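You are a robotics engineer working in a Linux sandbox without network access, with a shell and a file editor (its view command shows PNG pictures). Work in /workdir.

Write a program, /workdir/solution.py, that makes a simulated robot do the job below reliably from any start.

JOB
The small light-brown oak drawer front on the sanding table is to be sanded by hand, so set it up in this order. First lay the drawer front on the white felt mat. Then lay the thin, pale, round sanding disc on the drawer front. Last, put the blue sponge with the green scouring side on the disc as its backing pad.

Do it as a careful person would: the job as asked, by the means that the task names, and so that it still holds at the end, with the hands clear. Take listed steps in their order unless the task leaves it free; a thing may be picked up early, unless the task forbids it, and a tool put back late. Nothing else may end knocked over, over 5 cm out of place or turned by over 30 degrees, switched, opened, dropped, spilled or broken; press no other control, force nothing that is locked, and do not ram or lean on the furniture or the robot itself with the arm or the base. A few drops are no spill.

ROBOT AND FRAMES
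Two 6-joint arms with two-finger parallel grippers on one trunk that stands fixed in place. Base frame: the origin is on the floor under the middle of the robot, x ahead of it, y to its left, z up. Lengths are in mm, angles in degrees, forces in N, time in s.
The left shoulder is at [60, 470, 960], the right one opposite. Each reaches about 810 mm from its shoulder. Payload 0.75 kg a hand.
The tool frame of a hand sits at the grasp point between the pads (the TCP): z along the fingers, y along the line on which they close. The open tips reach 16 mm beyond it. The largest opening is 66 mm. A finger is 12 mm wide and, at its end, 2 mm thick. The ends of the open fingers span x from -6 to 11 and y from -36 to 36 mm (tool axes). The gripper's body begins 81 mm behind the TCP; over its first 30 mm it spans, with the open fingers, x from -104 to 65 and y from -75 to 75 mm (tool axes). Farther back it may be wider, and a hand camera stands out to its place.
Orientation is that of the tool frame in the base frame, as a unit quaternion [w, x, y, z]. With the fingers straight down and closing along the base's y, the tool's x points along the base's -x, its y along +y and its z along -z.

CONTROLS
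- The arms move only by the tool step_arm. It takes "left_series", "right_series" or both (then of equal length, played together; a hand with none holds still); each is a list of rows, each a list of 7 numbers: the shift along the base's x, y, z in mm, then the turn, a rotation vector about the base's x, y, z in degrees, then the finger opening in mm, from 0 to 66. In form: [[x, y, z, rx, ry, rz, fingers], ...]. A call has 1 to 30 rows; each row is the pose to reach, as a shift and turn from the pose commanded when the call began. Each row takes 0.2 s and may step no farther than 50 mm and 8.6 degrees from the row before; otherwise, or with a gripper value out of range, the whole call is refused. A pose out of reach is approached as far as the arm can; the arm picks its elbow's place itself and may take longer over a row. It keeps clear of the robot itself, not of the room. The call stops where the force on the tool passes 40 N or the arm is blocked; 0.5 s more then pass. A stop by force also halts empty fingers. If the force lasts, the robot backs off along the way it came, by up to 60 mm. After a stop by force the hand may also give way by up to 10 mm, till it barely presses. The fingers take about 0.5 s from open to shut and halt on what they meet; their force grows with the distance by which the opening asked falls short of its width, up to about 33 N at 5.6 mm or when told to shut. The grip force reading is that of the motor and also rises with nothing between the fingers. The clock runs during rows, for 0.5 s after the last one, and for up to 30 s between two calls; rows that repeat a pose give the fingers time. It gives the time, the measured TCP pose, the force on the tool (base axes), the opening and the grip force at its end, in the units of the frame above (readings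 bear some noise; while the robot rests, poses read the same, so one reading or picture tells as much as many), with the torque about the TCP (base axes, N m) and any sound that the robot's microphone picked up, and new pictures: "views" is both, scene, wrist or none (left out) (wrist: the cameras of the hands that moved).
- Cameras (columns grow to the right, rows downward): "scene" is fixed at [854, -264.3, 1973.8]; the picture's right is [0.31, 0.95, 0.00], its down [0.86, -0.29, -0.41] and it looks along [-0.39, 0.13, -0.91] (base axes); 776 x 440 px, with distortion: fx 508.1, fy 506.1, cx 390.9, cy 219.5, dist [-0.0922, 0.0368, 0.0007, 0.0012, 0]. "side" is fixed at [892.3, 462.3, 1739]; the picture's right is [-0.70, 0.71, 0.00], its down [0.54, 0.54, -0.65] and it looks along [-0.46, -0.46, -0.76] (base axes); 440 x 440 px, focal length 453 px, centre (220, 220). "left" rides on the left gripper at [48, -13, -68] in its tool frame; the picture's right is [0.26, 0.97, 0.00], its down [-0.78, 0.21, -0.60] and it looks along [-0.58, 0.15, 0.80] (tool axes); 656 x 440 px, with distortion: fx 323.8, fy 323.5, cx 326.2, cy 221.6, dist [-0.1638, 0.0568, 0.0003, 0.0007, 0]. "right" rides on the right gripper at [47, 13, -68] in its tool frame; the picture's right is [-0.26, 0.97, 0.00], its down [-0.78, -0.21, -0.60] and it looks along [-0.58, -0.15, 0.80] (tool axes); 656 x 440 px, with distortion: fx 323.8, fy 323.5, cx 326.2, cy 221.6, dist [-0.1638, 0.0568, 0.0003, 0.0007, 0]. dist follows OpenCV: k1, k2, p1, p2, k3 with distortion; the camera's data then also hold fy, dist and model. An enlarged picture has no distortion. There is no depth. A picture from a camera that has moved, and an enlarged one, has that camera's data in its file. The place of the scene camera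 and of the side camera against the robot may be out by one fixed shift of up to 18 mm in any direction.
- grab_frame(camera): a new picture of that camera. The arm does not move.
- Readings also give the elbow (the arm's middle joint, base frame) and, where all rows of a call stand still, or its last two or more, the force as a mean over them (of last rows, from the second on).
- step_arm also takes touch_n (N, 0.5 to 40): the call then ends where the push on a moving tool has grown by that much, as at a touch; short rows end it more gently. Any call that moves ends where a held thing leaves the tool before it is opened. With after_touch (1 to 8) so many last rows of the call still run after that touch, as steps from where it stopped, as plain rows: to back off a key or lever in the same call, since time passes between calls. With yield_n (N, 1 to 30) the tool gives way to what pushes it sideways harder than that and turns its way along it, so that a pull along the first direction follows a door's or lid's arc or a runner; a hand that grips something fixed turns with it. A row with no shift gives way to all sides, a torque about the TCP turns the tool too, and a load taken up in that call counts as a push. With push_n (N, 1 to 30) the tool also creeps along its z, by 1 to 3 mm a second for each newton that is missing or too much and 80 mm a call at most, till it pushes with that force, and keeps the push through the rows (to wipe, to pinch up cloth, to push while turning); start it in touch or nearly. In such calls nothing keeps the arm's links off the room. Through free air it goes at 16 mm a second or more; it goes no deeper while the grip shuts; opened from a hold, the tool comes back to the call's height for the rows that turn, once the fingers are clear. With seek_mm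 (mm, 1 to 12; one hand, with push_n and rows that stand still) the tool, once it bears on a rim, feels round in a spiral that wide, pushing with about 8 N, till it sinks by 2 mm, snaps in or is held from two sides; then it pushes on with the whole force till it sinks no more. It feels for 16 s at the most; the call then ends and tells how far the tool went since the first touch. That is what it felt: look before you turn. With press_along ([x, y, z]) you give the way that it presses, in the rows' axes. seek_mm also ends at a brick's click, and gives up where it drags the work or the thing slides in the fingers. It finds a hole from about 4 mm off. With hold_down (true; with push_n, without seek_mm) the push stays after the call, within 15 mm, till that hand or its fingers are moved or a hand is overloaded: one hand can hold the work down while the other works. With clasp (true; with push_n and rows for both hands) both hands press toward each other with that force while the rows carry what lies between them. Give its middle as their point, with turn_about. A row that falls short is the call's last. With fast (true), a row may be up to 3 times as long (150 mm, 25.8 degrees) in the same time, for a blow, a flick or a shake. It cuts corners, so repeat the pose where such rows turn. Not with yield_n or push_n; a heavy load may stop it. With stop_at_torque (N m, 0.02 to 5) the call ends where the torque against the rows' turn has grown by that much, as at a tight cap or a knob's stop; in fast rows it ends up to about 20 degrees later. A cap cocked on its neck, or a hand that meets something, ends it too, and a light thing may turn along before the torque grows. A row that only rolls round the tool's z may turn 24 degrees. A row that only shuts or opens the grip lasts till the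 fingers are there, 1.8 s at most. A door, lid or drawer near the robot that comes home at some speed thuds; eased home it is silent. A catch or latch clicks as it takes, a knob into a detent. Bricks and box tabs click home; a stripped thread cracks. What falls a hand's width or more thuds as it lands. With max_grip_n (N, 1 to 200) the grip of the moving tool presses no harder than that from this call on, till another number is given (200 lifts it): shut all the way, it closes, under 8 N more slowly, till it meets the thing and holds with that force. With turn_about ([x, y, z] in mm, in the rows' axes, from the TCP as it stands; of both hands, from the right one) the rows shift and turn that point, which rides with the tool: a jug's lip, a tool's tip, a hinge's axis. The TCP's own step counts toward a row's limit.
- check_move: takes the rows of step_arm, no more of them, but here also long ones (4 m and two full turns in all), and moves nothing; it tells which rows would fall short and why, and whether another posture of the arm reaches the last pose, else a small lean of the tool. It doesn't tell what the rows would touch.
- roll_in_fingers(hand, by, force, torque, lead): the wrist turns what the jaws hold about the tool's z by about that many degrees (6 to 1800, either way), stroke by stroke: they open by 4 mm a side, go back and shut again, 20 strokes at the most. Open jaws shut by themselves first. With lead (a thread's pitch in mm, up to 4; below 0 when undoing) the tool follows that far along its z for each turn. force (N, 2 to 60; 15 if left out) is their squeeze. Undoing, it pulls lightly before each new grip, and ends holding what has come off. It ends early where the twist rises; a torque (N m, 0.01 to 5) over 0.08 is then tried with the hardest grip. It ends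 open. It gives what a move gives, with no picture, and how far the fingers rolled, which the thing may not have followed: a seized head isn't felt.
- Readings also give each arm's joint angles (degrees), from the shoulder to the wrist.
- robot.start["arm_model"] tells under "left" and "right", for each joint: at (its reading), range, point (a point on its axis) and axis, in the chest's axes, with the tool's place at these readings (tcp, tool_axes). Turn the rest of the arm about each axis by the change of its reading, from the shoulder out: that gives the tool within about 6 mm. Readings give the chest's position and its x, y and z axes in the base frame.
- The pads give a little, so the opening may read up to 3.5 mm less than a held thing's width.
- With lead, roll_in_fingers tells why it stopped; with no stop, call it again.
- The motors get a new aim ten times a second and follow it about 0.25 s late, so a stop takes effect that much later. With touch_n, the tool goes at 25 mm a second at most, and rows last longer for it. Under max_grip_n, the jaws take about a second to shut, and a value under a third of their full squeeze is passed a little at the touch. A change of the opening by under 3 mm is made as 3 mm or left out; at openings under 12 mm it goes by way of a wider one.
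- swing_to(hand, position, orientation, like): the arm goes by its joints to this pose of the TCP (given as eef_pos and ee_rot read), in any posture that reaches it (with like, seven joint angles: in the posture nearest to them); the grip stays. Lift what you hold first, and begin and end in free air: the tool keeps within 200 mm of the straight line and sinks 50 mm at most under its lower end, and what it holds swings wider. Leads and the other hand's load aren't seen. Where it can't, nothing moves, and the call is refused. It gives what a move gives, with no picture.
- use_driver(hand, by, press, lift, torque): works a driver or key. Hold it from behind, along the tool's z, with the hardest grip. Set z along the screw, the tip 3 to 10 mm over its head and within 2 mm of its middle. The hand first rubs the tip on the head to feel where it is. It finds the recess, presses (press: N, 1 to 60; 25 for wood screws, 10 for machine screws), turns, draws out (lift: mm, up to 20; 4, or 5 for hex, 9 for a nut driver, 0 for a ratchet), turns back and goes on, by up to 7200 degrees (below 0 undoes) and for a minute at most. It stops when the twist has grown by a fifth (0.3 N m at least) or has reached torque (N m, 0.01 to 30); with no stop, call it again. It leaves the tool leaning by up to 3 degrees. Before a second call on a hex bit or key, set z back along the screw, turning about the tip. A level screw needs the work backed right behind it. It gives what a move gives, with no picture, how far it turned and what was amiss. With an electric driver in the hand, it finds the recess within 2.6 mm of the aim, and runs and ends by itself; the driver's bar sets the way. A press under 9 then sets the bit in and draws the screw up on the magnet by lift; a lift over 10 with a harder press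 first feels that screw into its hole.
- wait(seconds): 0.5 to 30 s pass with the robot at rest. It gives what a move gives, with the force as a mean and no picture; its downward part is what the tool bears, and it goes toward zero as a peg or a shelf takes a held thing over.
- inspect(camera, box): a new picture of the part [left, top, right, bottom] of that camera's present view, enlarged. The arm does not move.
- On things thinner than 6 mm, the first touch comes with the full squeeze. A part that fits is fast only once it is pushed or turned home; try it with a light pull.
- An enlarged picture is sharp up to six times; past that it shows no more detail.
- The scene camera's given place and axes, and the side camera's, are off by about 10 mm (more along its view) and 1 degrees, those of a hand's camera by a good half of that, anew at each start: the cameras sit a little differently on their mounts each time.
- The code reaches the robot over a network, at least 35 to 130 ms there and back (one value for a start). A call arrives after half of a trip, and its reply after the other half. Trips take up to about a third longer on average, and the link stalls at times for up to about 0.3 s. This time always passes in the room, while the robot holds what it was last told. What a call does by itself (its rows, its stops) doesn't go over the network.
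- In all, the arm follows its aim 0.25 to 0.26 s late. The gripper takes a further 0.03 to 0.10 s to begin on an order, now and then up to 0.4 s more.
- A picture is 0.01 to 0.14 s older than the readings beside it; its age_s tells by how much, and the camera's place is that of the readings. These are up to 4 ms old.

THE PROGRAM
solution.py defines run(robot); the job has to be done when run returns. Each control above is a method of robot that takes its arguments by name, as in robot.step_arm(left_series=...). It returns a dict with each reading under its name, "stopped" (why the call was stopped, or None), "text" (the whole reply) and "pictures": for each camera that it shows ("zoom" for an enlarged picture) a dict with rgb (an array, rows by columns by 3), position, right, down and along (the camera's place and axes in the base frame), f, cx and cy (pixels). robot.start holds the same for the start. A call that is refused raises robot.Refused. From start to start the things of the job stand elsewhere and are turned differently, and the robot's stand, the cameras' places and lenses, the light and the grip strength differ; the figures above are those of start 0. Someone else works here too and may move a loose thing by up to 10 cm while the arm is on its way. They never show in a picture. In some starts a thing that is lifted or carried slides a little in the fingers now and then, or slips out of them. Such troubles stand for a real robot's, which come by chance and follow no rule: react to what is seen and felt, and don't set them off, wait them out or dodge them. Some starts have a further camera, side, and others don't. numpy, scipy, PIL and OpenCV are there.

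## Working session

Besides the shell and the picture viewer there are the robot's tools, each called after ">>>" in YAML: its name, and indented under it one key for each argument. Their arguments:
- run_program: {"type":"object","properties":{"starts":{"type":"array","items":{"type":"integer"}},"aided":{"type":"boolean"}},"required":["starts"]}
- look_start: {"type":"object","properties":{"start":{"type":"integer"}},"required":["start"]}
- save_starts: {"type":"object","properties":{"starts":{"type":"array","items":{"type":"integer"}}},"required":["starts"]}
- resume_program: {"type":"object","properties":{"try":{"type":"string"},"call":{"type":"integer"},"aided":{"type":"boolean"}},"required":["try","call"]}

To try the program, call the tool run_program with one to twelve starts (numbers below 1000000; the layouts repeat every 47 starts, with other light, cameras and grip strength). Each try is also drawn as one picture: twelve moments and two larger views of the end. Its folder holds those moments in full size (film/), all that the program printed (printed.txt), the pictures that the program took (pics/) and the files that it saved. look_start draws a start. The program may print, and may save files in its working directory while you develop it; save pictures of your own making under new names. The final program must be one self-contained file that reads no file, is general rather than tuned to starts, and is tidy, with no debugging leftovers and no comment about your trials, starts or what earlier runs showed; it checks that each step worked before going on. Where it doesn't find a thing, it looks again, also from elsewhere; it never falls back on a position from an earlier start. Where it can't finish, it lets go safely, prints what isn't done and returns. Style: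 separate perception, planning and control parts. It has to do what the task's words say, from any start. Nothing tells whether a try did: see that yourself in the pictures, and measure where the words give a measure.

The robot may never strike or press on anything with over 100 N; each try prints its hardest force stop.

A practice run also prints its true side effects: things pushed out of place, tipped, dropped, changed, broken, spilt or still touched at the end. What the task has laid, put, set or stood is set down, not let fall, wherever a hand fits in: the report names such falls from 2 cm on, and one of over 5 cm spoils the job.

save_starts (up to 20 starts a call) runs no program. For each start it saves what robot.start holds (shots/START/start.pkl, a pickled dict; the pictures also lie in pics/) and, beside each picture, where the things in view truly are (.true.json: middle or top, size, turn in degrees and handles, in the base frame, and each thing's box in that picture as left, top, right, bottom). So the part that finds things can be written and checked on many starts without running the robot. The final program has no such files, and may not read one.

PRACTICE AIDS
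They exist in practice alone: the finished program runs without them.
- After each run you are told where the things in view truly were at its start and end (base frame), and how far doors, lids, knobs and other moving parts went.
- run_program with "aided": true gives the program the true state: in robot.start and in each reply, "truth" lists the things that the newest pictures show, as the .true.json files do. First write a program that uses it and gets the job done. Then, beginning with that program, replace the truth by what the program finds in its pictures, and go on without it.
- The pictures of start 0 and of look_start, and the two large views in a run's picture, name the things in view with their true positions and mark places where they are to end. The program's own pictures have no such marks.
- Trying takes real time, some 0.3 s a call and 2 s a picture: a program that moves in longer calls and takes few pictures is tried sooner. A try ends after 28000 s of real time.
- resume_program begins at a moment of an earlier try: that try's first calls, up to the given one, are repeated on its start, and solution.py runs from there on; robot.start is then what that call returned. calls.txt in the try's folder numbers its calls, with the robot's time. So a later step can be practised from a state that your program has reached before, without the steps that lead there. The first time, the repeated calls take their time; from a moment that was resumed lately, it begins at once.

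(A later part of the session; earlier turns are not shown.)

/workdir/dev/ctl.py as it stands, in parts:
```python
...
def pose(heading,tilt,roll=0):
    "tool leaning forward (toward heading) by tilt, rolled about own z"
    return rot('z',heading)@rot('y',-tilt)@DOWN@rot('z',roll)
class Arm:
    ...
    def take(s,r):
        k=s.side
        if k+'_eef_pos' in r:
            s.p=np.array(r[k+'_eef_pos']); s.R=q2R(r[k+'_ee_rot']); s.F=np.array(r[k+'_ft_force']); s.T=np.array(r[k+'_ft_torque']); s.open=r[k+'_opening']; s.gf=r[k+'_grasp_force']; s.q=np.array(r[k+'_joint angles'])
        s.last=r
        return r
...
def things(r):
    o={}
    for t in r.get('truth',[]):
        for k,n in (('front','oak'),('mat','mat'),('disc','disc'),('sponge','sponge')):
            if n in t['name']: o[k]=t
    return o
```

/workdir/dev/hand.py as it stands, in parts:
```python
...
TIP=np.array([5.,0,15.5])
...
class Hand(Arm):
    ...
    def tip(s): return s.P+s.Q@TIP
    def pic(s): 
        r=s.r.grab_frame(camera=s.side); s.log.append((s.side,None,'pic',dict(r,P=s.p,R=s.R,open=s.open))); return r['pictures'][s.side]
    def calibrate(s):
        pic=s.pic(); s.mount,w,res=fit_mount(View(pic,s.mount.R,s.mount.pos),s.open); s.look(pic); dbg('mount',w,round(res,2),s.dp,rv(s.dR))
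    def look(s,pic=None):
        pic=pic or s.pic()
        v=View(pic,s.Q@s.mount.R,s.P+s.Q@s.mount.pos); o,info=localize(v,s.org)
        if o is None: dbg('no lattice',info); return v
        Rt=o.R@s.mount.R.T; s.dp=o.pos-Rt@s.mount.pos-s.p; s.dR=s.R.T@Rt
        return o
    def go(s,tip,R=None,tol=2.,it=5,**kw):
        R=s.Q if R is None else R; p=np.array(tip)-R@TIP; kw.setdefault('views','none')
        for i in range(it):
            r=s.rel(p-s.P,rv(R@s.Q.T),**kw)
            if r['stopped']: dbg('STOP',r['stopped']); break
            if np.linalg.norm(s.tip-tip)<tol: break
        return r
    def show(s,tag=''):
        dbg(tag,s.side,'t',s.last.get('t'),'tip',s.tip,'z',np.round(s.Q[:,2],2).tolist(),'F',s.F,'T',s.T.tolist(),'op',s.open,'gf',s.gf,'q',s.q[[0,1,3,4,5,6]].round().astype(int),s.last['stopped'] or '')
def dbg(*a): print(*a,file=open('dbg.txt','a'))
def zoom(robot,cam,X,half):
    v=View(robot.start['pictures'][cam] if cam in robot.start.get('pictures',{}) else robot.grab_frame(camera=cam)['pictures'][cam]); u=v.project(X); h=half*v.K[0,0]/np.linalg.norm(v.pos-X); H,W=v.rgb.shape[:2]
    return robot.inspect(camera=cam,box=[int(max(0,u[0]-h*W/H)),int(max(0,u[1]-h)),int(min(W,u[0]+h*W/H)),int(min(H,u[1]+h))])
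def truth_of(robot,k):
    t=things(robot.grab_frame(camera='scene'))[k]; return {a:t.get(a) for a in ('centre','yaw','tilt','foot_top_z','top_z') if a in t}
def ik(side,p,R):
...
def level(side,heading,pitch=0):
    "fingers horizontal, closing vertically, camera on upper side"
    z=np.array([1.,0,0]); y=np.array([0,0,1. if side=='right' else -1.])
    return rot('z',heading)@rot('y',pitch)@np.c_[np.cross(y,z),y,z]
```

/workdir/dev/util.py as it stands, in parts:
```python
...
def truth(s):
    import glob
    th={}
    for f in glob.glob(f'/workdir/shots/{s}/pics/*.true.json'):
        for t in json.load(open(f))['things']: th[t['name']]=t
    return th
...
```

```bash
cd /workdir; cat solution.py; cat dev/util.py dev/tile.py dev/mont.py dev/ls.py; python dev/ls.py | head -40
```

```text
import sys; sys.path.insert(0,'/workdir/dev')
from hand import *
def run(robot):
    log=[]
    th=things(robot.start); m=th['mat']['centre']; org=(m[0]-61.5,m[1]+22)
    H=Hand(robot,'right',log,org)
    H.go([org[0]+110,org[1]-450,1070],pose(0,0),it=1); H.calibrate()
    for t in (25,15,35):
        for z in (1000,975):
            f=truth_of(robot,'front'); yaw=(f['yaw']+90)%180-90; c=np.array(f['centre'])
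            R=rot('z',yaw)@rot('x',t)@DOWN; g=c+rot('z',yaw)@[0,-65,0]
            H.go([*g[:2],z],R,grip=44); H.look()
        dbg('tilt',t,f)
        zt=936-11*np.sin(np.radians(t))
        H.go([*g[:2],zt+12],R,tol=1.5); H.look()
        H.go([*g[:2],zt],R,tol=1.5,it=4); H.rel([0,0,-3],views='none'); H.show('down')
        H.rel([0,0,0],grip=0,hold=4,views='none'); H.show('shut')
        for i in range(3):
            r=H.rel([0,0,18],step=5,views='none'); H.show('up'); dbg(truth_of(robot,'front'))
            if r['stopped']: break
        zoom(robot,'side',c,200); H.pic()
        H.take(robot.wait(seconds=10)); H.show('wait'); dbg(truth_of(robot,'front'))
        if H.open>5: H.go([*g[:2],zt],R,step=5,it=3)
        H.rel([0,0,0],grip=44,hold=3,views='none'); H.rel([0,0,60],views='none')
    pickle.dump((org,log),open('log.pkl','wb'))
import numpy as np, cv2, json, pickle
def load(path):
    p=json.load(open(path+'.json'))
    for k in ('position','right','down','along','dist'):
        if k in p: p[k]=np.array(p[k],float)
    p['rgb']=cv2.imread(path+'.png')[:,:,::-1].copy()
    return p
def start(s): return pickle.load(open(f'/workdir/shots/{s}/start.pkl','rb'))
def truth(s):
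    import glob
    th={}
    for f in glob.glob(f'/workdir/shots/{s}/pics/*.true.json'):
        for t in json.load(open(f))['things']: th[t['name']]=t
    return th
def proj(p,X):
    d=np.asarray(X,float)-p['position']
    z=d@p['along']; x=d@p['right']/z; y=d@p['down']/z
    if 'dist' in p:
        k1,k2,p1,p2,k3=p['dist']; r2=x*x+y*y; g=1+k1*r2+k2*r2*r2+k3*r2**3
        x,y=x*g+2*p1*x*y+p2*(r2+2*x*x), y*g+p1*(r2+2*y*y)+2*p2*x*y
    return np.stack([p['cx']+p['f']*x,p['cy']+p.get('fy',p['f'])*y],-1)
def rect(p,x0,x1,y0,y1,z,s=1.0):
    xs=np.arange(x0,x1,s); ys=np.arange(y0,y1,s)
    X,Y=np.meshgrid(xs,ys,indexing='ij')
    u=proj(p,np.stack([X,Y,X*0+z],-1)).astype(np.float32)
    return cv2.remap(p['rgb'],u[...,0],u[...,1],cv2.INTER_CUBIC)
import sys,cv2,numpy as np
# tile.py out ncols scale files...
out=sys.argv[1]; n=int(sys.argv[2]); sc=float(sys.argv[3])
ims=[cv2.imread(f) for f in sys.argv[4:]]
ims=[cv2.resize(i,None,fx=sc,fy=sc,interpolation=cv2.INTER_AREA if sc<1 else cv2.INTER_CUBIC) for i in ims]
H=max(i.shape[0] for i in ims); W=max(i.shape[1] for i in ims)
o=np.zeros((H*((len(ims)+n-1)//n),W*n,3),np.uint8)
for k,(i,f) in enumerate(zip(ims,sys.argv[4:])):
    cv2.putText(i,f.split('/')[-1][:-4],(4,16),0,0.5,(0,0,255),1)
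    o[k//n*H:k//n*H+i.shape[0],k%n*W:k%n*W+i.shape[1]]=i
cv2.imwrite(out,o)
import pickle,sys,cv2,numpy as np
cam=sys.argv[1]; ss=[int(x) for x in sys.argv[3:]]
ims=[]
for s in ss:
    d=pickle.load(open(f'shots/{s}/start.pkl','rb'))
    im=d['pictures'][cam]['rgb'][:,:,::-1].copy()
    cv2.putText(im,str(s),(5,25),0,0.8,(0,0,255),2)
    ims.append(im)
n=2 if cam!='side' else 4
while len(ims)%n: ims.append(ims[0]*0)
cv2.imwrite(sys.argv[2],np.vstack([np.hstack(ims[i:i+n]) for i in range(0,len(ims),n)]))
import pickle,json,sys,glob,os
import numpy as np
for s in sorted(int(x) for x in os.listdir('shots')):
    d=pickle.load(open(f'shots/{s}/start.pkl','rb'))
    th={}
    for f in glob.glob(f'shots/{s}/pics/*.true.json'):
        for t in json.load(open(f))['things']: th[t['name']]=t
    print(s,list(d['pictures']),d['left_eef_pos'],d['right_eef_pos'],d['chest position'], d['arm_model']['left']['point'][1])
    for n,t in th.items():
        if 'button' in n or 'selector' in n or 'stop' in n: continue
        print('    ',n,t['centre'],t.get('size'),t.get('yaw'),t.get('foot_top_z'),t.get('corners'),t.get('top_z'))
0 ['scene', 'right', 'left', 'side'] [307.4, 176.6, 1123.9] [366.6, -669.5, 1090.8] [0.0, -0.1, 960.0] [60.0, 470.0, 0.0]
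     oak drawer front [552.0, -208.0, 930.0] [300.0, 150.0, 21.0] 8.0 [920.0, 941.0] None None
     clean filter mat [510.0, 35.0, 924.0] [152.0, 8.0, 172.0] -90.0 [920.0, 928.0] None None
     new P240 sanding disc [615.0, 207.0, 921.0] [125.0, 125.0, 2.0] -77.0 [920.0, 922.0] None None
     sponge [554.0, 353.0, 936.0] None None None [[602.0, 328.0, 923.0], [560.0, 407.0, 937.0], [506.0, 378.0, 923.0], [549.0, 299.0, 923.0]] 952.0
1 ['scene', 'right', 'left', 'side'] [313.8, 164.9, 1103.9] [334.0, -711.9, 1093.3] [-0.1, -0.1, 960.0] [60.0, 470.0, 0.0]
     oak drawer front [562.0, -313.0, 930.0] [300.0, 150.0, 21.0] -85.0 [920.0, 941.0] None None
     clean filter mat [510.0, -65.0, 924.0] [152.0, 8.0, 172.0] -90.0 [920.0, 928.0] None None
     new P240 sanding disc [537.0, 119.0, 921.0] [125.0, 125.0, 2.0] 42.0 [920.0, 922.0] None None
     sponge [522.0, 313.0, 936.0] None None None [[574.0, 328.0, 923.0], [488.0, 355.0, 923.0], [470.0, 297.0, 923.0], [556.0, 271.0, 937.0]] 952.0
2 ['scene', 'right', 'left', 'side'] [309.1, 173.4, 1103.4] [361.0, -677.5, 1089.4] [-0.0, -0.1, 959.9] [60.0, 470.0, 0.0]
     oak drawer front [580.0, -255.0, 930.0] [300.0, 150.0, 21.0] -11.0 [920.0, 941.0] None None
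     clean filter mat [510.0, -15.0, 924.0] [152.0, 8.0, 172.0] -90.0 [920.0, 928.0] None None
     new P240 sanding disc [522.0, 171.0, 921.0] [125.0, 125.0, 2.0] 11.0 [920.0, 922.0] None None
     sponge [509.0, 408.0, 936.0] None None None [[555.0, 436.0, 923.0], [501.0, 461.0, 937.0], [463.0, 380.0, 949.0], [517.0, 355.0, 937.0]] 952.0
3 ['scene', 'right', 'left', 'side'] [375.2, 330.1, 1103.8] [379.8, -647.3, 1091.6] [-0.1, -0.2, 960.1] [60.0, 470.0, 0.0]
     oak drawer front [497.0, -231.0, 930.0] [300.0, 150.0, 21.0] 179.0 [920.0, 941.0] None None
     clean filter mat [460.0, -15.0, 924.0] [152.0, 8.0, 172.0] -90.0 [920.0, 928.0] None None
     new P240 sanding disc [537.0, 225.0, 921.0] [125.0, 125.0, 2.0] -136.0 [920.0, 922.0] None None
     sponge [509.0, 515.0, 936.0] None None None [[555.0, 486.0, 923.0], [519.0, 568.0, 949.0], [464.0, 544.0, 923.0], [500.0, 462.0, 923.0]] 952.0
4 ['scene', 'right', 'left', 'side'] [340.7, 242.8, 1103.8] [365.7, -669.3, 1087.7] [0.1, 0.1, 960.0] [60.0, 470.0, 0.0]
     oak drawer front [522.0, -246.0, 930.0] [300.0, 150.0, 21.0] -4.0 [920.0, 941.0] None None
     clean filter mat [460.0, -15.0, 924.0] [152.0, 8.0, 172.0] -90.0 [920.0, 928.0] None None
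     new P240 sanding disc [476.0, 204.0, 921.0] [125.0, 125.0, 2.0] -108.0 [920.0, 922.0] None None
     sponge [497.0, 395.0, 936.0] None None None [[547.0, 375.0, 923.0], [497.0, 449.0, 937.0], [447.0, 415.0, 923.0], [498.0, 341.0, 923.0]] 952.0
5 ['scene', 'right', 'left', 'side'] [260.0, 129.1, 1102.8] [279.1, -79.7, 1102.7] [0.1, 0.2, 960.1] [60.0, 470.0, 0.0]
     oak drawer front [497.0, -295.0, 930.0] [300.0, 150.0, 21.0] -3.0 [920.0, 941.0] None None
     clean filter mat [460.0, -65.0, 924.0] [152.0, 8.0, 172.0] -90.0 [920.0, 928.0] None None
     new P240 sanding disc [455.0, 103.0, 921.0] [125.0, 125.0, 2.0] -73.0 [920.0, 922.0] None None
     sponge [462.0, 382.0, 936.0] None None None [[503.0, 347.0, 923.0], [479.0, 433.0, 923.0], [421.0, 417.0, 923.0], [445.0, 331.0, 937.0]] 952.0
6 ['scene', 'right', 'left', 'side'] [294.3, 196.3, 1104.1] [273.2, -633.2, 1124.9] [0.0, -0.2, 960.2] [60.0, 470.0, 0.0]
     oak drawer front [575.0, -312.0, 930.0] [300.0, 150.0, 21.0] -36.0 [920.0, 941.0] None None
     clean filter mat [510.0, -65.0, 924.0] [152.0, 8.0, 172.0] -90.0 [920.0, 928.0] None None
     new P240 sanding disc [526.0, 206.0, 921.0] [125.0, 125.0, 2.0] 108.0 [920.0, 922.0] None None
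     sponge [497.0, 373.0, 936.0] None None None [[548.0, 389.0, 923.0], [502.0, 427.0, 923.0], [446.0, 357.0, 949.0], [492.0, 319.0, 923.0]] 952.0
7 ['scene', 'right', 'left', 'side'] [333.6, 252.6, 1103.5] [369.2, -665.4, 1087.7] [-0.1, -0.1, 959.9] [60.0, 470.0, 0.0]
     oak drawer front [501.0, -267.0, 930.0] [300.0, 150.0, 21.0] 40.0 [920.0, 941.0] None None
     clean filter mat [460.0, -15.0, 924.0] [152.0, 8.0, 172.0] -90.0 [920.0, 928.0] None None
     new P240 sanding disc [490.0, 171.0, 921.0] [125.0, 125.0, 2.0] -76.0 [920.0, 922.0] None None
     sponge [562.0, 486.0, 936.0] None None None [[616.0, 491.0, 923.0], [578.0, 537.0, 923.0], [508.0, 481.0, 949.0], [546.0, 434.0, 923.0]] 952.0Traceback (most recent call last):
  File "/workdir/dev/ls.py", line 8, in <module>
    print(s,list(d['pictures']),d['left_eef_pos'],d['right_eef_pos'],d['chest position'], d['arm_model']['left']['point'][1])
    ~~~~~^^^^^^^^^^^^^^^^^^^^^^^^^^^^^^^^^^^^^^^^^^^^^^^^^^^^^^^^^^^^^^^^^^^^^^^^^^^^^^^^^^^^^^^^^^^^^^^^^^^^^^^^^^^^^^^^^^^^
BrokenPipeError: [Errno 32] Broken pipe
```

View /workdir/start0/pics/000_scene.png

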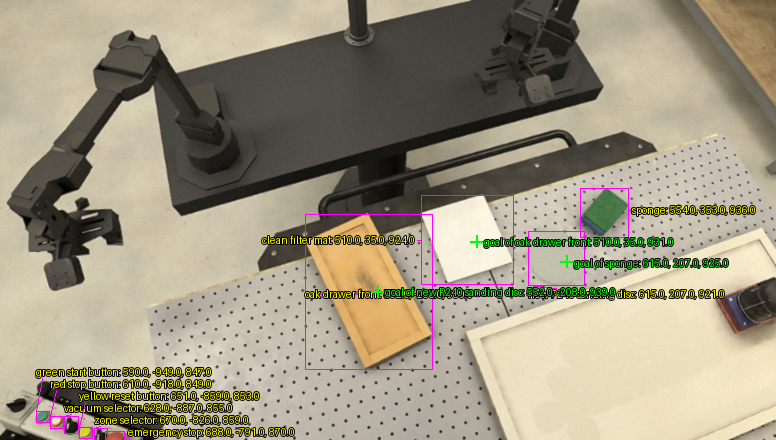

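View /workdir/start0/pics/000_side.png

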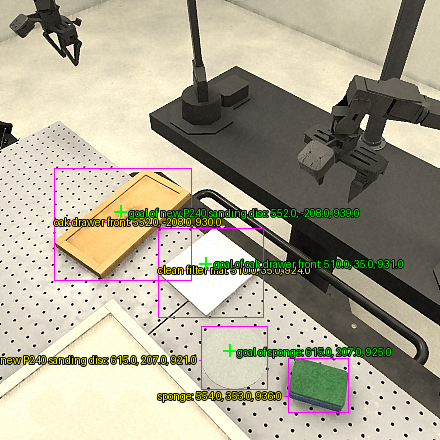

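```bash
cd /workdir; python - <<'E'
import sys; sys.path.insert(0,'dev')
from util import *
for s in range(34):
    t=truth(s); g=lambda k:[v for n,v in t.items() if k in n][0]
    m=g('mat')['centre']; o=np.array([m[0]-61.5,m[1]+22])
    f=g('oak'); d=g('disc'); sp=g('sponge')
    print(s,'org',o,'front',np.array(f['centre'][:2])-o,round((f['yaw']+90)%180-90),'disc',np.array(d['centre'][:2])-o,'sp',np.array(sp['centre'][:2])-o)
E
```

```text
0 org [448.5  57. ] front [ 103.5 -265. ] 8 disc [166.5 150. ] sp [105.5 296. ]
1 org [448.5 -43. ] front [ 113.5 -270. ] -85 disc [ 88.5 162. ] sp [ 73.5 356. ]
2 org [448.5   7. ] front [ 131.5 -262. ] -11 disc [ 73.5 164. ] sp [ 60.5 401. ]
3 org [398.5   7. ] front [  98.5 -238. ] -1 disc [138.5 218. ] sp [110.5 508. ]
4 org [398.5   7. ] front [ 123.5 -253. ] -4 disc [ 77.5 197. ] sp [ 98.5 388. ]
5 org [398.5 -43. ] front [  98.5 -252. ] -3 disc [ 56.5 146. ] sp [ 63.5 425. ]
6 org [448.5 -43. ] front [ 126.5 -269. ] -36 disc [ 77.5 249. ] sp [ 48.5 416. ]
7 org [398.5   7. ] front [ 102.5 -274. ] 40 disc [ 91.5 164. ] sp [163.5 479. ]
8 org [448.5 -93. ] front [ 120.5 -269. ] 24 disc [ 52.5 232. ] sp [177.5 363. ]
9 org [448.5  57. ] front [ 125.5 -269. ] -88 disc [173.5 146. ] sp [109.5 377. ]
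10 org [448.5 -43. ] front [ 104.5 -288. ] -27 disc [ 85.5 287. ] sp [ 65.5 460. ]
11 org [448.5 -43. ] front [ 106.5 -265. ] -23 disc [100.5 260. ] sp [ 80.5 414. ]
12 org [398.5   7. ] front [ 104.5 -268. ] 29 disc [ 66.5 198. ] sp [133.5 487. ]
13 org [498.5 -43. ] front [  91.5 -254. ] 0 disc [120.5 188. ] sp [191.5 372. ]
14 org [448.5   7. ] front [  91.5 -254. ] 0 disc [ 71.5 144. ] sp [ 97.5 367. ]
15 org [448.5   7. ] front [  98.5 -256. ] 11 disc [ 96.5 264. ] sp [ 86.5 459. ]
16 org [448.5 -93. ] front [ 138.5 -268. ] -36 disc [ 59.5 199. ] sp [ 34.5 483. ]
17 org [398.5   7. ] front [ 102.5 -278. ] 40 disc [148.5 192. ] sp [ 57.5 438. ]
18 org [398.5   7. ] front [ 130.5 -262. ] 20 disc [ 82.5 232. ] sp [172.5 435. ]
19 org [448.5   7. ] front [ 105.5 -280. ] -21 disc [ 93.5 205. ] sp [ 38.5 538. ]
20 org [448.5 -43. ] front [ 108.5 -272. ] -27 disc [105.5 181. ] sp [183.5 435. ]
21 org [448.5 -43. ] front [ 104.5 -283. ] 37 disc [153.5 172. ] sp [ 42.5 450. ]
22 org [398.5   7. ] front [ 122.5 -261. ] 29 disc [ 59.5 158. ] sp [ 38.5 450. ]
23 org [398.5 -93. ] front [ 100.5 -274. ] -42 disc [133.5 211. ] sp [ 56.5 381. ]
24 org [448.5 -43. ] front [ 102.5 -268. ] 27 disc [ 81.5 151. ] sp [205.5 342. ]
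25 org [448.5   7. ] front [  91.5 -254. ] 0 disc [ 71.5 139. ] sp [131.5 269. ]
26 org [448.5 -93. ] front [ 101.5 -271. ] 39 disc [106.5 207. ] sp [ 53.5 449. ]
27 org [398.5 -93. ] front [ 108.5 -240. ] -20 disc [165.5 171. ] sp [123.5 457. ]
28 org [398.5   7. ] front [  91.5 -254. ] 0 disc [166.5 178. ] sp [ 64.5 534. ]
29 org [448.5   7. ] front [  67.5 -265. ] 88 disc [ 73.5 203. ] sp [ 42.5 505. ]
30 org [448.5 -43. ] front [ 107.5 -273. ] -1 disc [ 67.5 173. ] sp [201.5 288. ]
31 org [448.5 -43. ] front [  99.5 -283. ] -12 disc [130.5 134. ] sp [187.5 435. ]
32 org [448.5   7. ] front [ 133.5 -273. ] 1 disc [160.5 150. ] sp [135.5 380. ]
33 org [448.5 -43. ] front [ 128.5 -253. ] 8 disc [ 77.5 210. ] sp [ 77.5 380. ]
```

```bash
cd /workdir; cat > solution.py <<'E'
import sys; sys.path.insert(0,'/workdir/dev')
from hand import *
def swing(H,tip,R,k):
    p=np.array(tip)-R@TIP; q=ik(H.side,p,R)[k]
    H.take(H.r.swing_to(hand=H.side,position=[float(v) for v in p],orientation=R2q(R),like=[float(v) for v in q])); H.show('swung')
def run(robot):
    log=[]
    th=things(robot.start); m=th['mat']['centre']; org=(m[0]-61.5,m[1]+22)
    H=Hand(robot,'right',log,org)
    H.go([org[0]+110,org[1]-450,1070],pose(0,0),it=1); H.calibrate()
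    f=truth_of(robot,'front'); c=np.array(f['centre']); end=c[0]-150
    R=level('right',0)
    swing(H,[end-10,c[1],1060],R,1); H.dp*=0; H.dR=np.eye(3)
    H.look(); H.show('look'); dbg(H.dp,rv(H.dR))
    H.go([end-15,c[1],1000],R,grip=48); H.look(); H.show('look'); dbg(H.dp,rv(H.dR))
    H.go([end-20,c[1],965],R,grip=48); H.look(); H.show('look'); dbg(H.dp,rv(H.dR))
    H.go([end-20,c[1],930],R,grip=48); H.pic(); H.show('low'); dbg(truth_of(robot,'front'))
    zoom(robot,'side',[end,c[1],930],160)
    H.go([end+45,c[1],930],R,step=15); H.pic(); H.show('in'); dbg(truth_of(robot,'front'))
    zoom(robot,'side',[end,c[1],930],160)
    H.rel([0,0,0],grip=0,hold=4,views='none'); H.show('shut'); dbg(truth_of(robot,'front'))
    for i in range(4):
        r=H.rel([0,0,15],step=5,views='none'); H.show('up'); dbg(truth_of(robot,'front'))
        if r['stopped']: break
    zoom(robot,'side',c,220); H.pic()
    H.take(robot.wait(seconds=5)); H.show('wait'); dbg(truth_of(robot,'front'))
    pickle.dump((org,log),open('log.pkl','wb'))
E
```

```text
(no output)
```

>>> run_program:
  starts: [28]
  aided: true

```text
start 28: the program ran to its end; ended at 30 s after 37 calls; force stops 0; side effects: drawer front is still touched; picture: runs/008_start28/film.png
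truly, at the start (base frame, mm): oak drawer front middle [490.0, -247.0, 930.0], turned 0.0 degrees; clean filter mat middle [460.0, -15.0, 924.0], turned -90.0 degrees; new P240 sanding disc middle [565.0, 185.0, 921.0], turned -17.0 degrees; sponge middle [463.0, 541.0, 936.0]
truly, at the end (base frame, mm): oak drawer front middle [491.0, -247.0, 976.0], turned 0.0 degrees; clean filter mat middle [460.0, -15.0, 924.0], turned -90.0 degrees; new P240 sanding disc middle [565.0, 185.0, 921.0], turned -17.0 degrees; sponge middle [463.0, 541.0, 936.0]; fan filter louvre middle [254.0, -61.0, 599.0], turned to -0.0 degrees (shut 0.0, open 80.0)
truly, parts that move: fan filter louvre turns from 0 (shut) to 80 (open) degrees: -0 at the start, -0 to -0 on the way, -0 at the end
```

```bash
cd /workdir/runs/008_start28; cat dbg.txt; ls pics | grep png; python ../../dev/tile.py ../../dev/t.png 3 0.7 $(ls pics/*.png | grep -E 'right|zoom' | tail -9)
```

```text
mount [-9.4 -1.6  8.2 -0.7 -2.7 10.3] 0.16 [ 0.8 -1.9  0.6] [-3.8 -0.4  2.2]
swung right t 7.5 tip [ 332.3 -246.4 1053.8] z [1.0, -0.0, 0.05] F [ 5.7 12.4 -4.2] T [-0.03, 0.24, 0.44] op 66.1 gf 0.0 q [ 76  -9 143  80 -79  44] 
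look right t 7.5 tip [ 334.7 -240.6 1043.9] z [1.0, -0.07, -0.06] F [ 5.7 12.4 -4.2] T [-0.03, 0.24, 0.44] op 66.1 gf 0.0 q [ 76  -9 143  80 -79  44] 
[ 2.9  5.1 -7.6] [ 2.8 -4.3  3.2]
look right t 11.7 tip [ 326.1 -248.8 1001.6] z [1.0, -0.01, 0.01] F [ 2.2 -1.7 -9.1] T [-0.02, 0.1, 0.12] op 47.9 gf 0.1 q [ 76   0 151  73 -84  59] 
[ 3.8  3.  -4.6] [ 2.  -4.9  2.8]
look right t 13.4 tip [ 318.8 -247.3  965.5] z [1.0, 0.0, 0.01] F [2.3 2.1 6.9] T [-0.06, 0.5, 0.14] op 47.9 gf 0.0 q [ 78   9 152  74 -86  70] 
[ 3.4  2.4 -2.8] [ 1.3 -5.   2.6]
low right t 14.3 tip [ 318.8 -247.9  930.7] z [1.0, 0.0, 0.0] F [-2.6 -6.5  7.2] T [-0.05, 0.44, -0.02] op 47.9 gf 0.0 q [ 78  18 152  73 -88  77] 
{'centre': [490.0, -247.0, 930.0], 'yaw': 0.0, 'tilt': 0, 'foot_top_z': [920.0, 941.0]}
in right t 16.9 tip [ 385.6 -246.9  928.9] z [1.0, -0.0, 0.0] F [-5.5 -5.9  5.2] T [0.04, -0.41, -0.14] op 47.9 gf 0.0 q [ 61  20 147  57 -84  77] 
{'centre': [490.0, -247.0, 930.0], 'yaw': 0.0, 'tilt': 0, 'foot_top_z': [920.0, 941.0]}
shut right t 18.9 tip [ 386.2 -246.4  926.8] z [1.0, 0.0, -0.01] F [-5.2 -2.6  1.8] T [-0.02, 0.12, -0.14] op 17.5 gf 33.2 q [ 61  21 147  57 -84  77] 
{'centre': [490.0, -247.0, 932.0], 'yaw': 0.0, 'tilt': 1, 'foot_top_z': [919.0, 946.0]}
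up right t 20.1 tip [ 387.  -245.8  928.6] z [1.0, -0.0, -0.03] F [  2.8   7.  -21.9] T [-0.12, 0.13, 0.0] op 16.3 gf 32.7 q [ 61  19 147  57 -82  74] 
{'centre': [490.0, -247.0, 936.0], 'yaw': 0.0, 'tilt': 3, 'foot_top_z': [918.0, 955.0]}
up right t 21.4 tip [ 388.3 -245.3  942.8] z [1.0, -0.0, -0.03] F [  2.    7.2 -20.9] T [-0.13, 0.12, -0.05] op 16.3 gf 33.3 q [ 61  15 147  57 -80  70] 
{'centre': [492.0, -246.0, 949.0], 'yaw': 0.0, 'tilt': 3, 'foot_top_z': [931.0, 967.0]}
up right t 22.6 tip [ 388.3 -245.3  957.4] z [1.0, -0.0, -0.03] F [  0.9   5.8 -20.2] T [-0.13, 0.12, -0.04] op 16.3 gf 32.8 q [ 61  11 147  58 -77  67] 
{'centre': [492.0, -246.0, 962.0], 'yaw': 0.0, 'tilt': 2, 'foot_top_z': [945.0, 979.0]}
up right t 23.9 tip [ 388.  -246.8  972. ] z [1.0, -0.0, -0.03] F [  2.7   3.4 -19.5] T [-0.15, 0.15, -0.03] op 16.3 gf 32.6 q [ 61   8 147  59 -75  64] 
{'centre': [492.0, -247.0, 976.0], 'yaw': 0.0, 'tilt': 2, 'foot_top_z': [960.0, 992.0]}
wait right t 29.6 tip [ 388.1 -246.7  972.5] z [1.0, -0.0, -0.03] F [  1.9   2.4 -18. ] T [-0.16, 0.29, -0.07] op 16.3 gf 32.9 q [ 61   8 147  59 -75  64] 
{'centre': [491.0, -247.0, 976.0], 'yaw': 0.0, 'tilt': 2, 'foot_top_z': [961.0, 992.0]}
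000_left.png
000_right.png
000_scene.png
000_side.png
002_right.png
003_scene.png
005_right.png
012_right.png
015_right.png
018_right.png
019_scene.png
020_zoom.png
023_right.png
024_scene.png
025_zoom.png
027_scene.png
029_scene.png
031_scene.png
033_scene.png
035_scene.png
036_zoom.png
037_right.png
040_scene.png
```

View /workdir/dev/t.png

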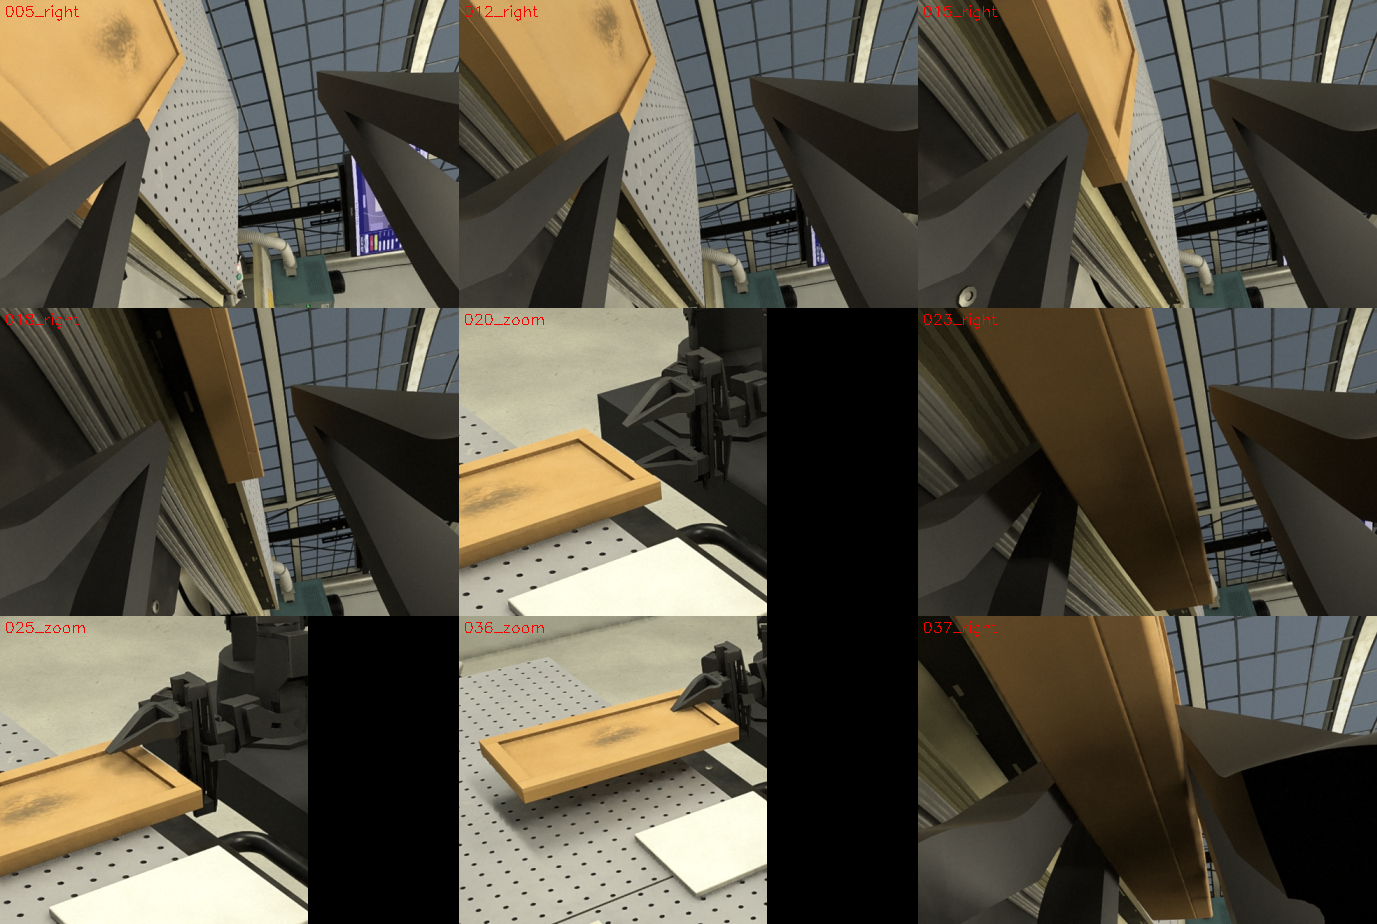

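```bash
cd /workdir; cat >> dev/hand.py <<'E'
def swing(H,tip,R,k):
    p=np.array(tip)-R@TIP; q=ik(H.side,p,R)[k]
    H.take(H.r.swing_to(hand=H.side,position=[float(v) for v in p],orientation=R2q(R),like=[float(v) for v in q])); H.show('swung')
E
cat > solution.py <<'E'
import sys; sys.path.insert(0,'/workdir/dev')
from hand import *
def run(robot):
    log=[]
    th=things(robot.start); m=th['mat']['centre']; org=(m[0]-61.5,m[1]+22)
    H=Hand(robot,'left',log,org)
    d=np.array(th['disc']['centre'])
    H.go([org[0]+110,d[1]+50,1070],pose(0,0),it=1); H.calibrate()
    R=pose(0,10)
    H.go([d[0],d[1],980],R,grip=0); H.look()
    d=np.array(truth_of(robot,'disc')['centre'])
    H.go([d[0],d[1],940],R); H.look(); H.show('above')
    H.go([d[0],d[1],923],R,tol=1.5); H.show('on')
    H.rel([0,0,-6],views='none'); H.show('press'); H.look(); H.show('press')
    for i in range(8):
        dx=max(-25,org[0]+20-H.tip[0])
        if dx>-2: break
        H.rel([dx,0,0],step=10,views='none'); H.show('drag'); dbg(truth_of(robot,'disc'))
    H.pic(); zoom(robot,'side',[org[0],d[1],920],160)
    H.rel([0,0,60],views='none'); H.rel([0,0,80],grip=40,views='none')
    d=np.array(truth_of(robot,'disc')['centre']); dbg(d); end=d[0]-62.5
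    R=level('left',0)
    swing(H,[end-10,d[1],1050],R,1); H.dp*=0; H.dR=np.eye(3)
    H.look(); H.show('look'); dbg(H.dp,rv(H.dR))
    H.go([end-15,d[1],1000],R); H.look(); H.show('look'); dbg(H.dp,rv(H.dR))
    H.go([end-20,d[1],965],R); H.look(); H.show('look'); dbg(H.dp,rv(H.dR))
    H.go([end-20,d[1],921],R,grip=30); H.pic(); H.show('low'); dbg(truth_of(robot,'disc'))
    H.go([end+25,d[1],921],R,step=15); H.pic(); H.show('in'); dbg(truth_of(robot,'disc'))
    zoom(robot,'side',[end,d[1],930],160)
    H.rel([0,0,0],grip=0,hold=4,views='none'); H.show('shut'); dbg(truth_of(robot,'disc'))
    for i in range(3):
        r=H.rel([0,0,20],step=5,views='none'); H.show('up'); dbg(truth_of(robot,'disc'))
        if r['stopped']: break
    zoom(robot,'side',d,160); H.pic()
    H.take(robot.wait(seconds=5)); H.show('wait'); dbg(truth_of(robot,'disc'))
    pickle.dump((org,log),open('log.pkl','wb'))
E
```

```text
(no output)
```

>>> run_program:
  starts: [3]
  aided: true

```text
start 3: the program ran to its end; ended at 47 s after 65 calls; force stops 2, the hardest at 43 N; side effects: none; picture: runs/009_start3/film.png
truly, at the start (base frame, mm): oak drawer front middle [497.0, -231.0, 930.0], turned 179.0 degrees; clean filter mat middle [460.0, -15.0, 924.0], turned -90.0 degrees; new P240 sanding disc middle [537.0, 225.0, 921.0], turned -136.0 degrees; sponge middle [509.0, 515.0, 936.0]; emergency stop middle [638.0, -841.0, 870.0], slid to 0.0 (shut 0.0, open 6.0); zone selector middle [620.0, -876.0, 859.0], turned to 0.0 degrees (shut 0.0, open 90.0); yellow reset button middle [600.0, -909.0, 853.0], slid to -0.0 (shut 0.0, open 4.0); vacuum selector middle [578.0, -937.0, 855.0], turned to 0.0 degrees (shut 0.0, open 60.0); red stop button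 middle [560.0, -968.0, 849.0], slid to -0.0 (shut 0.0, open 4.0)
truly, at the end (base frame, mm): oak drawer front middle [497.0, -231.0, 930.0], turned 179.0 degrees; clean filter mat middle [460.0, -15.0, 924.0], turned -90.0 degrees; new P240 sanding disc middle [524.0, 225.0, 921.0], turned -136.0 degrees; sponge middle [509.0, 515.0, 936.0]; emergency stop middle [638.0, -841.0, 870.0], slid to 0.0 (shut 0.0, open 6.0); zone selector middle [620.0, -876.0, 859.0], turned to 0.0 degrees (shut 0.0, open 90.0); yellow reset button middle [600.0, -909.0, 853.0], slid to -0.0 (shut 0.0, open 4.0); vacuum selector middle [578.0, -937.0, 855.0], turned to 0.0 degrees (shut 0.0, open 60.0); red stop button middle [560.0, -968.0, 849.0], slid to -0.0 (shut 0.0, open 4.0); large cabinet door middle [837.0, 393.0, 930.0], turned -90.0 degrees
truly, parts that move: emergency stop slides from 0 (shut) to 6 (open) mm: 0 at the start, 0 to 0 on the way, 0 at the end; zone selector turns from 0 (shut) to 90 (open) degrees: 0 at the start, 0 to 0 on the way, 0 at the end; yellow reset button slides from 0 (shut) to 4 (open) mm: -0 at the start, -0 to -0 on the way, -0 at the end; vacuum selector turns from 0 (shut) to 60 (open) degrees: 0 at the start, 0 to 0 on the way, 0 at the end; red stop button slides from 0 (shut) to 4 (open) mm: -0 at the start, -0 to -0 on the way, -0 at the end
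```

```bash
cd /workdir/runs/009_start3; cat dbg.txt; python ../../dev/tile.py ../../dev/t.png 3 0.7 $(ls pics/*.png | grep -E 'left|zoom' | head -8|tail -6)
```

```text
mount [  9.4  -0.3  -1.5 -15.5  -7.5  -2.4] 0.1 [-0.6  1.9  0.1] [-1.1 -0.2 -2.2]
above left t 7.9 tip [536.6 224.3 941.5] z [0.18, -0.0, -0.98] F [15.2 -8.3  1.7] T [0.14, 0.32, -0.02] op 0.0 gf 22.9 q [28 31 64 -4 75 28] 
on left t 11.1 tip [536.5 225.  923.1] z [0.18, 0.0, -0.98] F [-9.3  4.2 -1.4] T [-0.23, -0.27, 0.0] op 0.0 gf 21.8 q [29 32 67 -4 72 28] 
press left t 11.9 tip [537.3 225.1 922.7] z [0.18, 0.0, -0.98] F [ 9.7 -5.8 15.6] T [0.19, 0.49, -0.03] op 0.0 gf 21.9 q [29 32 67 -4 72 28] 
press left t 11.9 tip [536.9 224.7 922.8] z [0.18, -0.0, -0.98] F [ 9.7 -5.8 15.6] T [0.19, 0.49, -0.03] op 0.0 gf 21.9 q [29 32 67 -4 72 28] 
drag left t 13.3 tip [520.1 227.6 923.1] z [0.2, -0.0, -0.98] F [20.8 -7.5 13.1] T [0.11, 0.28, 0.03] op 0.0 gf 22.0 q [29 28 75 -5 68 30] 
{'centre': [536.0, 225.0, 921.0], 'yaw': -136.0, 'tilt': 0, 'foot_top_z': [920.0, 922.0]}
drag left t 14.5 tip [494.9 228.4 923. ] z [0.2, 0.0, -0.98] F [19.5 -6.6 11.5] T [0.14, 0.26, 0.01] op 0.0 gf 22.0 q [31 23 82 -5 65 32] 
{'centre': [531.0, 225.0, 921.0], 'yaw': -136.0, 'tilt': 0, 'foot_top_z': [920.0, 922.0]}
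drag left t 15.8 tip [470.1 228.2 922.7] z [0.2, 0.0, -0.98] F [18.4 -6.5 10.8] T [0.18, 0.24, 0.03] op 0.0 gf 22.1 q [33 20 88 -6 63 34] 
{'centre': [527.0, 225.0, 921.0], 'yaw': -136.0, 'tilt': 0, 'foot_top_z': [920.0, 923.0]}
drag left t 17.1 tip [445.1 228.  920.7] z [0.19, 0.0, -0.98] F [20.8 -8.3  8.3] T [0.13, 0.18, 0.02] op 0.0 gf 21.5 q [34 16 93 -6 61 36] 
{'centre': [524.0, 225.0, 921.0], 'yaw': -136.0, 'tilt': 0, 'foot_top_z': [920.0, 922.0]}
drag left t 18.3 tip [421.1 227.8 920.5] z [0.19, 0.0, -0.98] F [17.8 -7.1  5.8] T [0.06, -0.09, 0.09] op 0.0 gf 21.8 q [36 13 98 -7 60 38] 
{'centre': [524.0, 225.0, 921.0], 'yaw': -136.0, 'tilt': 0, 'foot_top_z': [920.0, 922.0]}
drag left t 19.2 tip [418.2 227.5 920.3] z [0.19, 0.0, -0.98] F [18.1 -7.1  8.3] T [0.1, 0.14, 0.01] op 0.0 gf 21.6 q [37 12 99 -7 60 38] 
{'centre': [524.0, 225.0, 921.0], 'yaw': -136.0, 'tilt': 0, 'foot_top_z': [920.0, 922.0]}
[524. 225. 921.]
swung left t 25.3 tip [ 454.2  222.7 1035.8] z [1.0, 0.01, -0.04] F [ 9.  -9.8 -5. ] T [0.05, 0.22, -0.32] op 39.9 gf 0.0 q [ 54   6 129  64 -64  49] 
look left t 25.3 tip [ 452.9  211.3 1038.8] z [1.0, -0.04, -0.02] F [ 9.  -9.8 -5. ] T [0.05, 0.22, -0.32] op 39.9 gf 0.0 q [ 54   6 129  64 -64  49] 
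[ -0.9 -10.8   2.8] [ 0.4  2.3 -2.2]
look left t 29.8 tip [446.8 223.8 995.3] z [1.0, -0.0, -0.01] F [-2.4  3.2 -5.1] T [0.0, 0.26, -0.2] op 39.9 gf 0.0 q [ 54  12 133  62 -71  57] 
[ -0.8 -11.8   1.2] [ 0.2  2.4 -2.4]
look left t 31.6 tip [441.  225.4 963.3] z [1.0, -0.0, 0.0] F [ 4.1 -2.   6.2] T [-0.06, 0.33, -0.06] op 39.9 gf 0.0 q [ 55  18 134  60 -75  64] 
[ -1.3 -12.3  -0.1] [ 0.   2.5 -2.6]
STOP stopped in row 2 (left hand): the force on the tool passed its limit at 43 N (the readings are from after the stop); the commanded pose is now the measured one
low left t 32.9 tip [439.1 225.4 956.4] z [1.0, 0.01, 0.05] F [ 0.  -1.4 -3.3] T [0.02, -0.05, 0.03] op 25.5 gf 0.0 q [ 55  21 134  59 -80  66] stopped in row 2 (left hand): the force on the tool passed its limit at 43 N (the readings are from after the stop); the commanded pose is now the measured one
{'centre': [524.0, 225.0, 921.0], 'yaw': -136.0, 'tilt': 0, 'foot_top_z': [920.0, 922.0]}
STOP stopped in row 3 (left hand): the force on the tool passed its limit at 40 N (the readings are from after the stop); the commanded pose is now the measured one
in left t 34.2 tip [444.3 219.5 960.1] z [1.0, -0.01, 0.07] F [-1.3 -3.5  2.2] T [0.11, 0.76, -0.28] op 28.3 gf 0.1 q [ 54  22 133  58 -80  65] stopped in row 3 (left hand): the force on the tool passed its limit at 40 N (the readings are from after the stop); the commanded pose is now the measured one
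{'centre': [524.0, 225.0, 921.0], 'yaw': -136.0, 'tilt': 0, 'foot_top_z': [920.0, 922.0]}
shut left t 36.3 tip [444.2 219.7 959.6] z [1.0, -0.01, 0.06] F [ 1.2 -3.1 -0.1] T [0.01, -0.28, 0.08] op 0.0 gf 21.9 q [ 54  22 133  58 -80  66] 
{'centre': [524.0, 225.0, 921.0], 'yaw': -136.0, 'tilt': 0, 'foot_top_z': [920.0, 922.0]}
up left t 37.7 tip [444.4 219.  970.5] z [1.0, -0.01, 0.05] F [  2.6  -6.  -11.1] T [0.01, -0.33, 0.03] op 0.0 gf 21.5 q [ 54  19 133  58 -78  63] 
{'centre': [524.0, 225.0, 921.0], 'yaw': -136.0, 'tilt': 0, 'foot_top_z': [920.0, 922.0]}
up left t 39.2 tip [443.9 219.5 989.1] z [1.0, -0.01, 0.05] F [  2.3  -4.7 -10.3] T [0.01, -0.32, 0.09] op 0.0 gf 22.6 q [ 54  15 133  59 -76  60] 
{'centre': [524.0, 225.0, 921.0], 'yaw': -136.0, 'tilt': 0, 'foot_top_z': [920.0, 922.0]}
up left t 40.6 tip [ 444.   220.5 1008.3] z [1.0, -0.01, 0.05] F [-1.8  0.6 -9.5] T [0.01, -0.3, 0.08] op 0.0 gf 22.3 q [ 54  12 133  60 -74  56] 
{'centre': [524.0, 225.0, 921.0], 'yaw': -136.0, 'tilt': 0, 'foot_top_z': [920.0, 922.0]}
wait left t 46.5 tip [ 444.5  220.2 1010.2] z [1.0, -0.01, 0.05] F [ 1.5 -1.8 -7.3] T [0.01, -0.12, -0.04] op 0.0 gf 22.1 q [ 54  11 133  60 -74  56] 
{'centre': [524.0, 225.0, 921.0], 'yaw': -136.0, 'tilt': 0, 'foot_top_z': [920.0, 922.0]}
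```

View /workdir/dev/t.png

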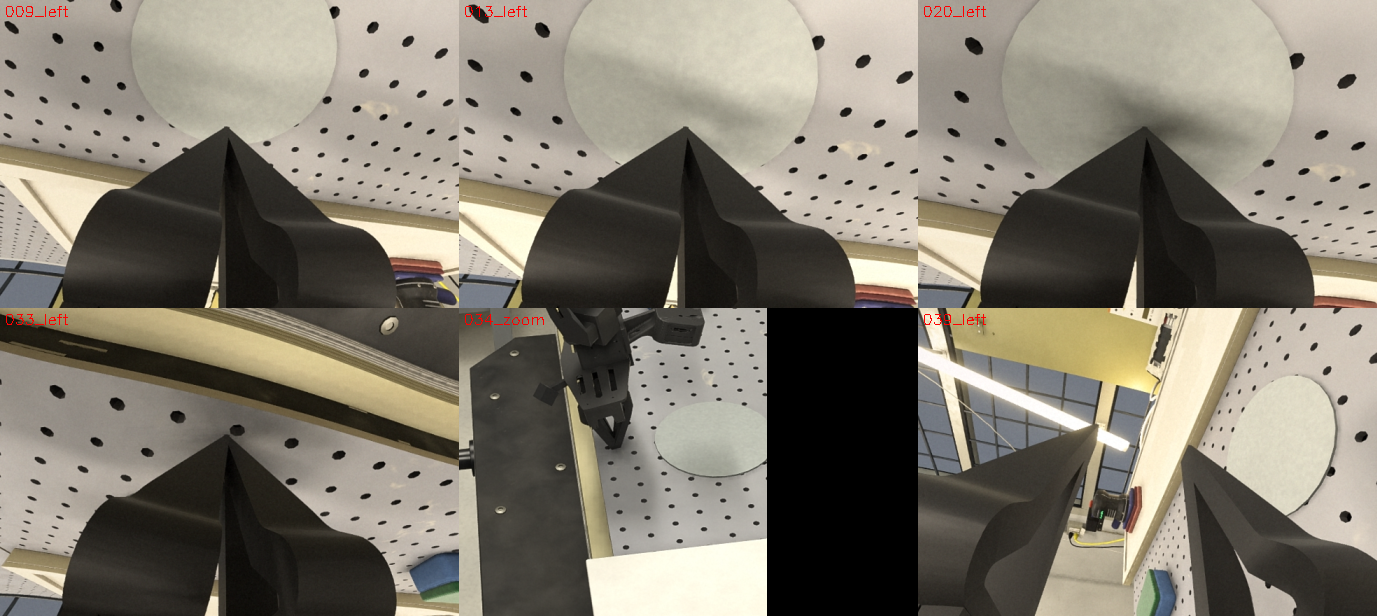

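```bash
cd /workdir; cat > solution.py <<'E'
import sys; sys.path.insert(0,'/workdir/dev')
from hand import *
def run(robot):
    log=[]
    th=things(robot.start); m=th['mat']['centre']; org=(m[0]-61.5,m[1]+22)
    H=Hand(robot,'left',log,org)
    d=np.array(th['disc']['centre'])
    H.go([org[0]+110,d[1]+50,1070],pose(0,0),it=1); H.calibrate()
    R=pose(0,25)
    H.go([d[0]+75,d[1],990],R,grip=36); H.look()
    d=np.array(truth_of(robot,'disc')['centre'])
    H.go([d[0]+75,d[1],950],R); H.look(); H.show('above')
    H.go([d[0]+75,d[1],923],R,tol=1.5); H.show('on')
    H.rel([0,0,-4],views='none'); H.show('press'); H.look(); H.show('press')
    for i in range(12):
        dx=max(-25,org[0]+22+67-H.tip[0])
        if dx>-2: break
        H.rel([dx,0,0],step=10,views='none'); H.show('drag'); dbg(truth_of(robot,'disc'))
    H.pic(); zoom(robot,'side',[org[0],d[1],920],160)
    H.rel([8,0,10],views='none');H.rel([0,0,50],views='none'); H.rel([0,0,80],grip=40,views='none')
    d=np.array(truth_of(robot,'disc')['centre']); dbg(d); end=d[0]-62.5
    if end>org[0]-30: return
    R=level('left',0)
    swing(H,[end-10,d[1],1050],R,1); H.dp*=0; H.dR=np.eye(3)
    H.look(); H.show('look'); dbg(H.dp,rv(H.dR))
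    H.go([end-15,d[1],1000],R); H.look(); H.show('look'); dbg(H.dp,rv(H.dR))
    H.go([end-20,d[1],965],R); H.look(); H.show('look'); dbg(H.dp,rv(H.dR))
    H.go([end-20,d[1],921],R,grip=30); H.pic(); H.show('low'); dbg(truth_of(robot,'disc'))
    H.go([end+25,d[1],921],R,step=15); H.pic(); H.show('in'); dbg(truth_of(robot,'disc'))
    zoom(robot,'side',[end,d[1],930],160)
    H.rel([0,0,0],grip=0,hold=4,views='none'); H.show('shut'); dbg(truth_of(robot,'disc'))
    for i in range(3):
        r=H.rel([0,0,20],step=5,views='none'); H.show('up'); dbg(truth_of(robot,'disc'))
        if r['stopped']: break
    zoom(robot,'side',d,160); H.pic()
    H.take(robot.wait(seconds=5)); H.show('wait'); dbg(truth_of(robot,'disc'))
    pickle.dump((org,log),open('log.pkl','wb'))
E
```

```text
(no output)
```

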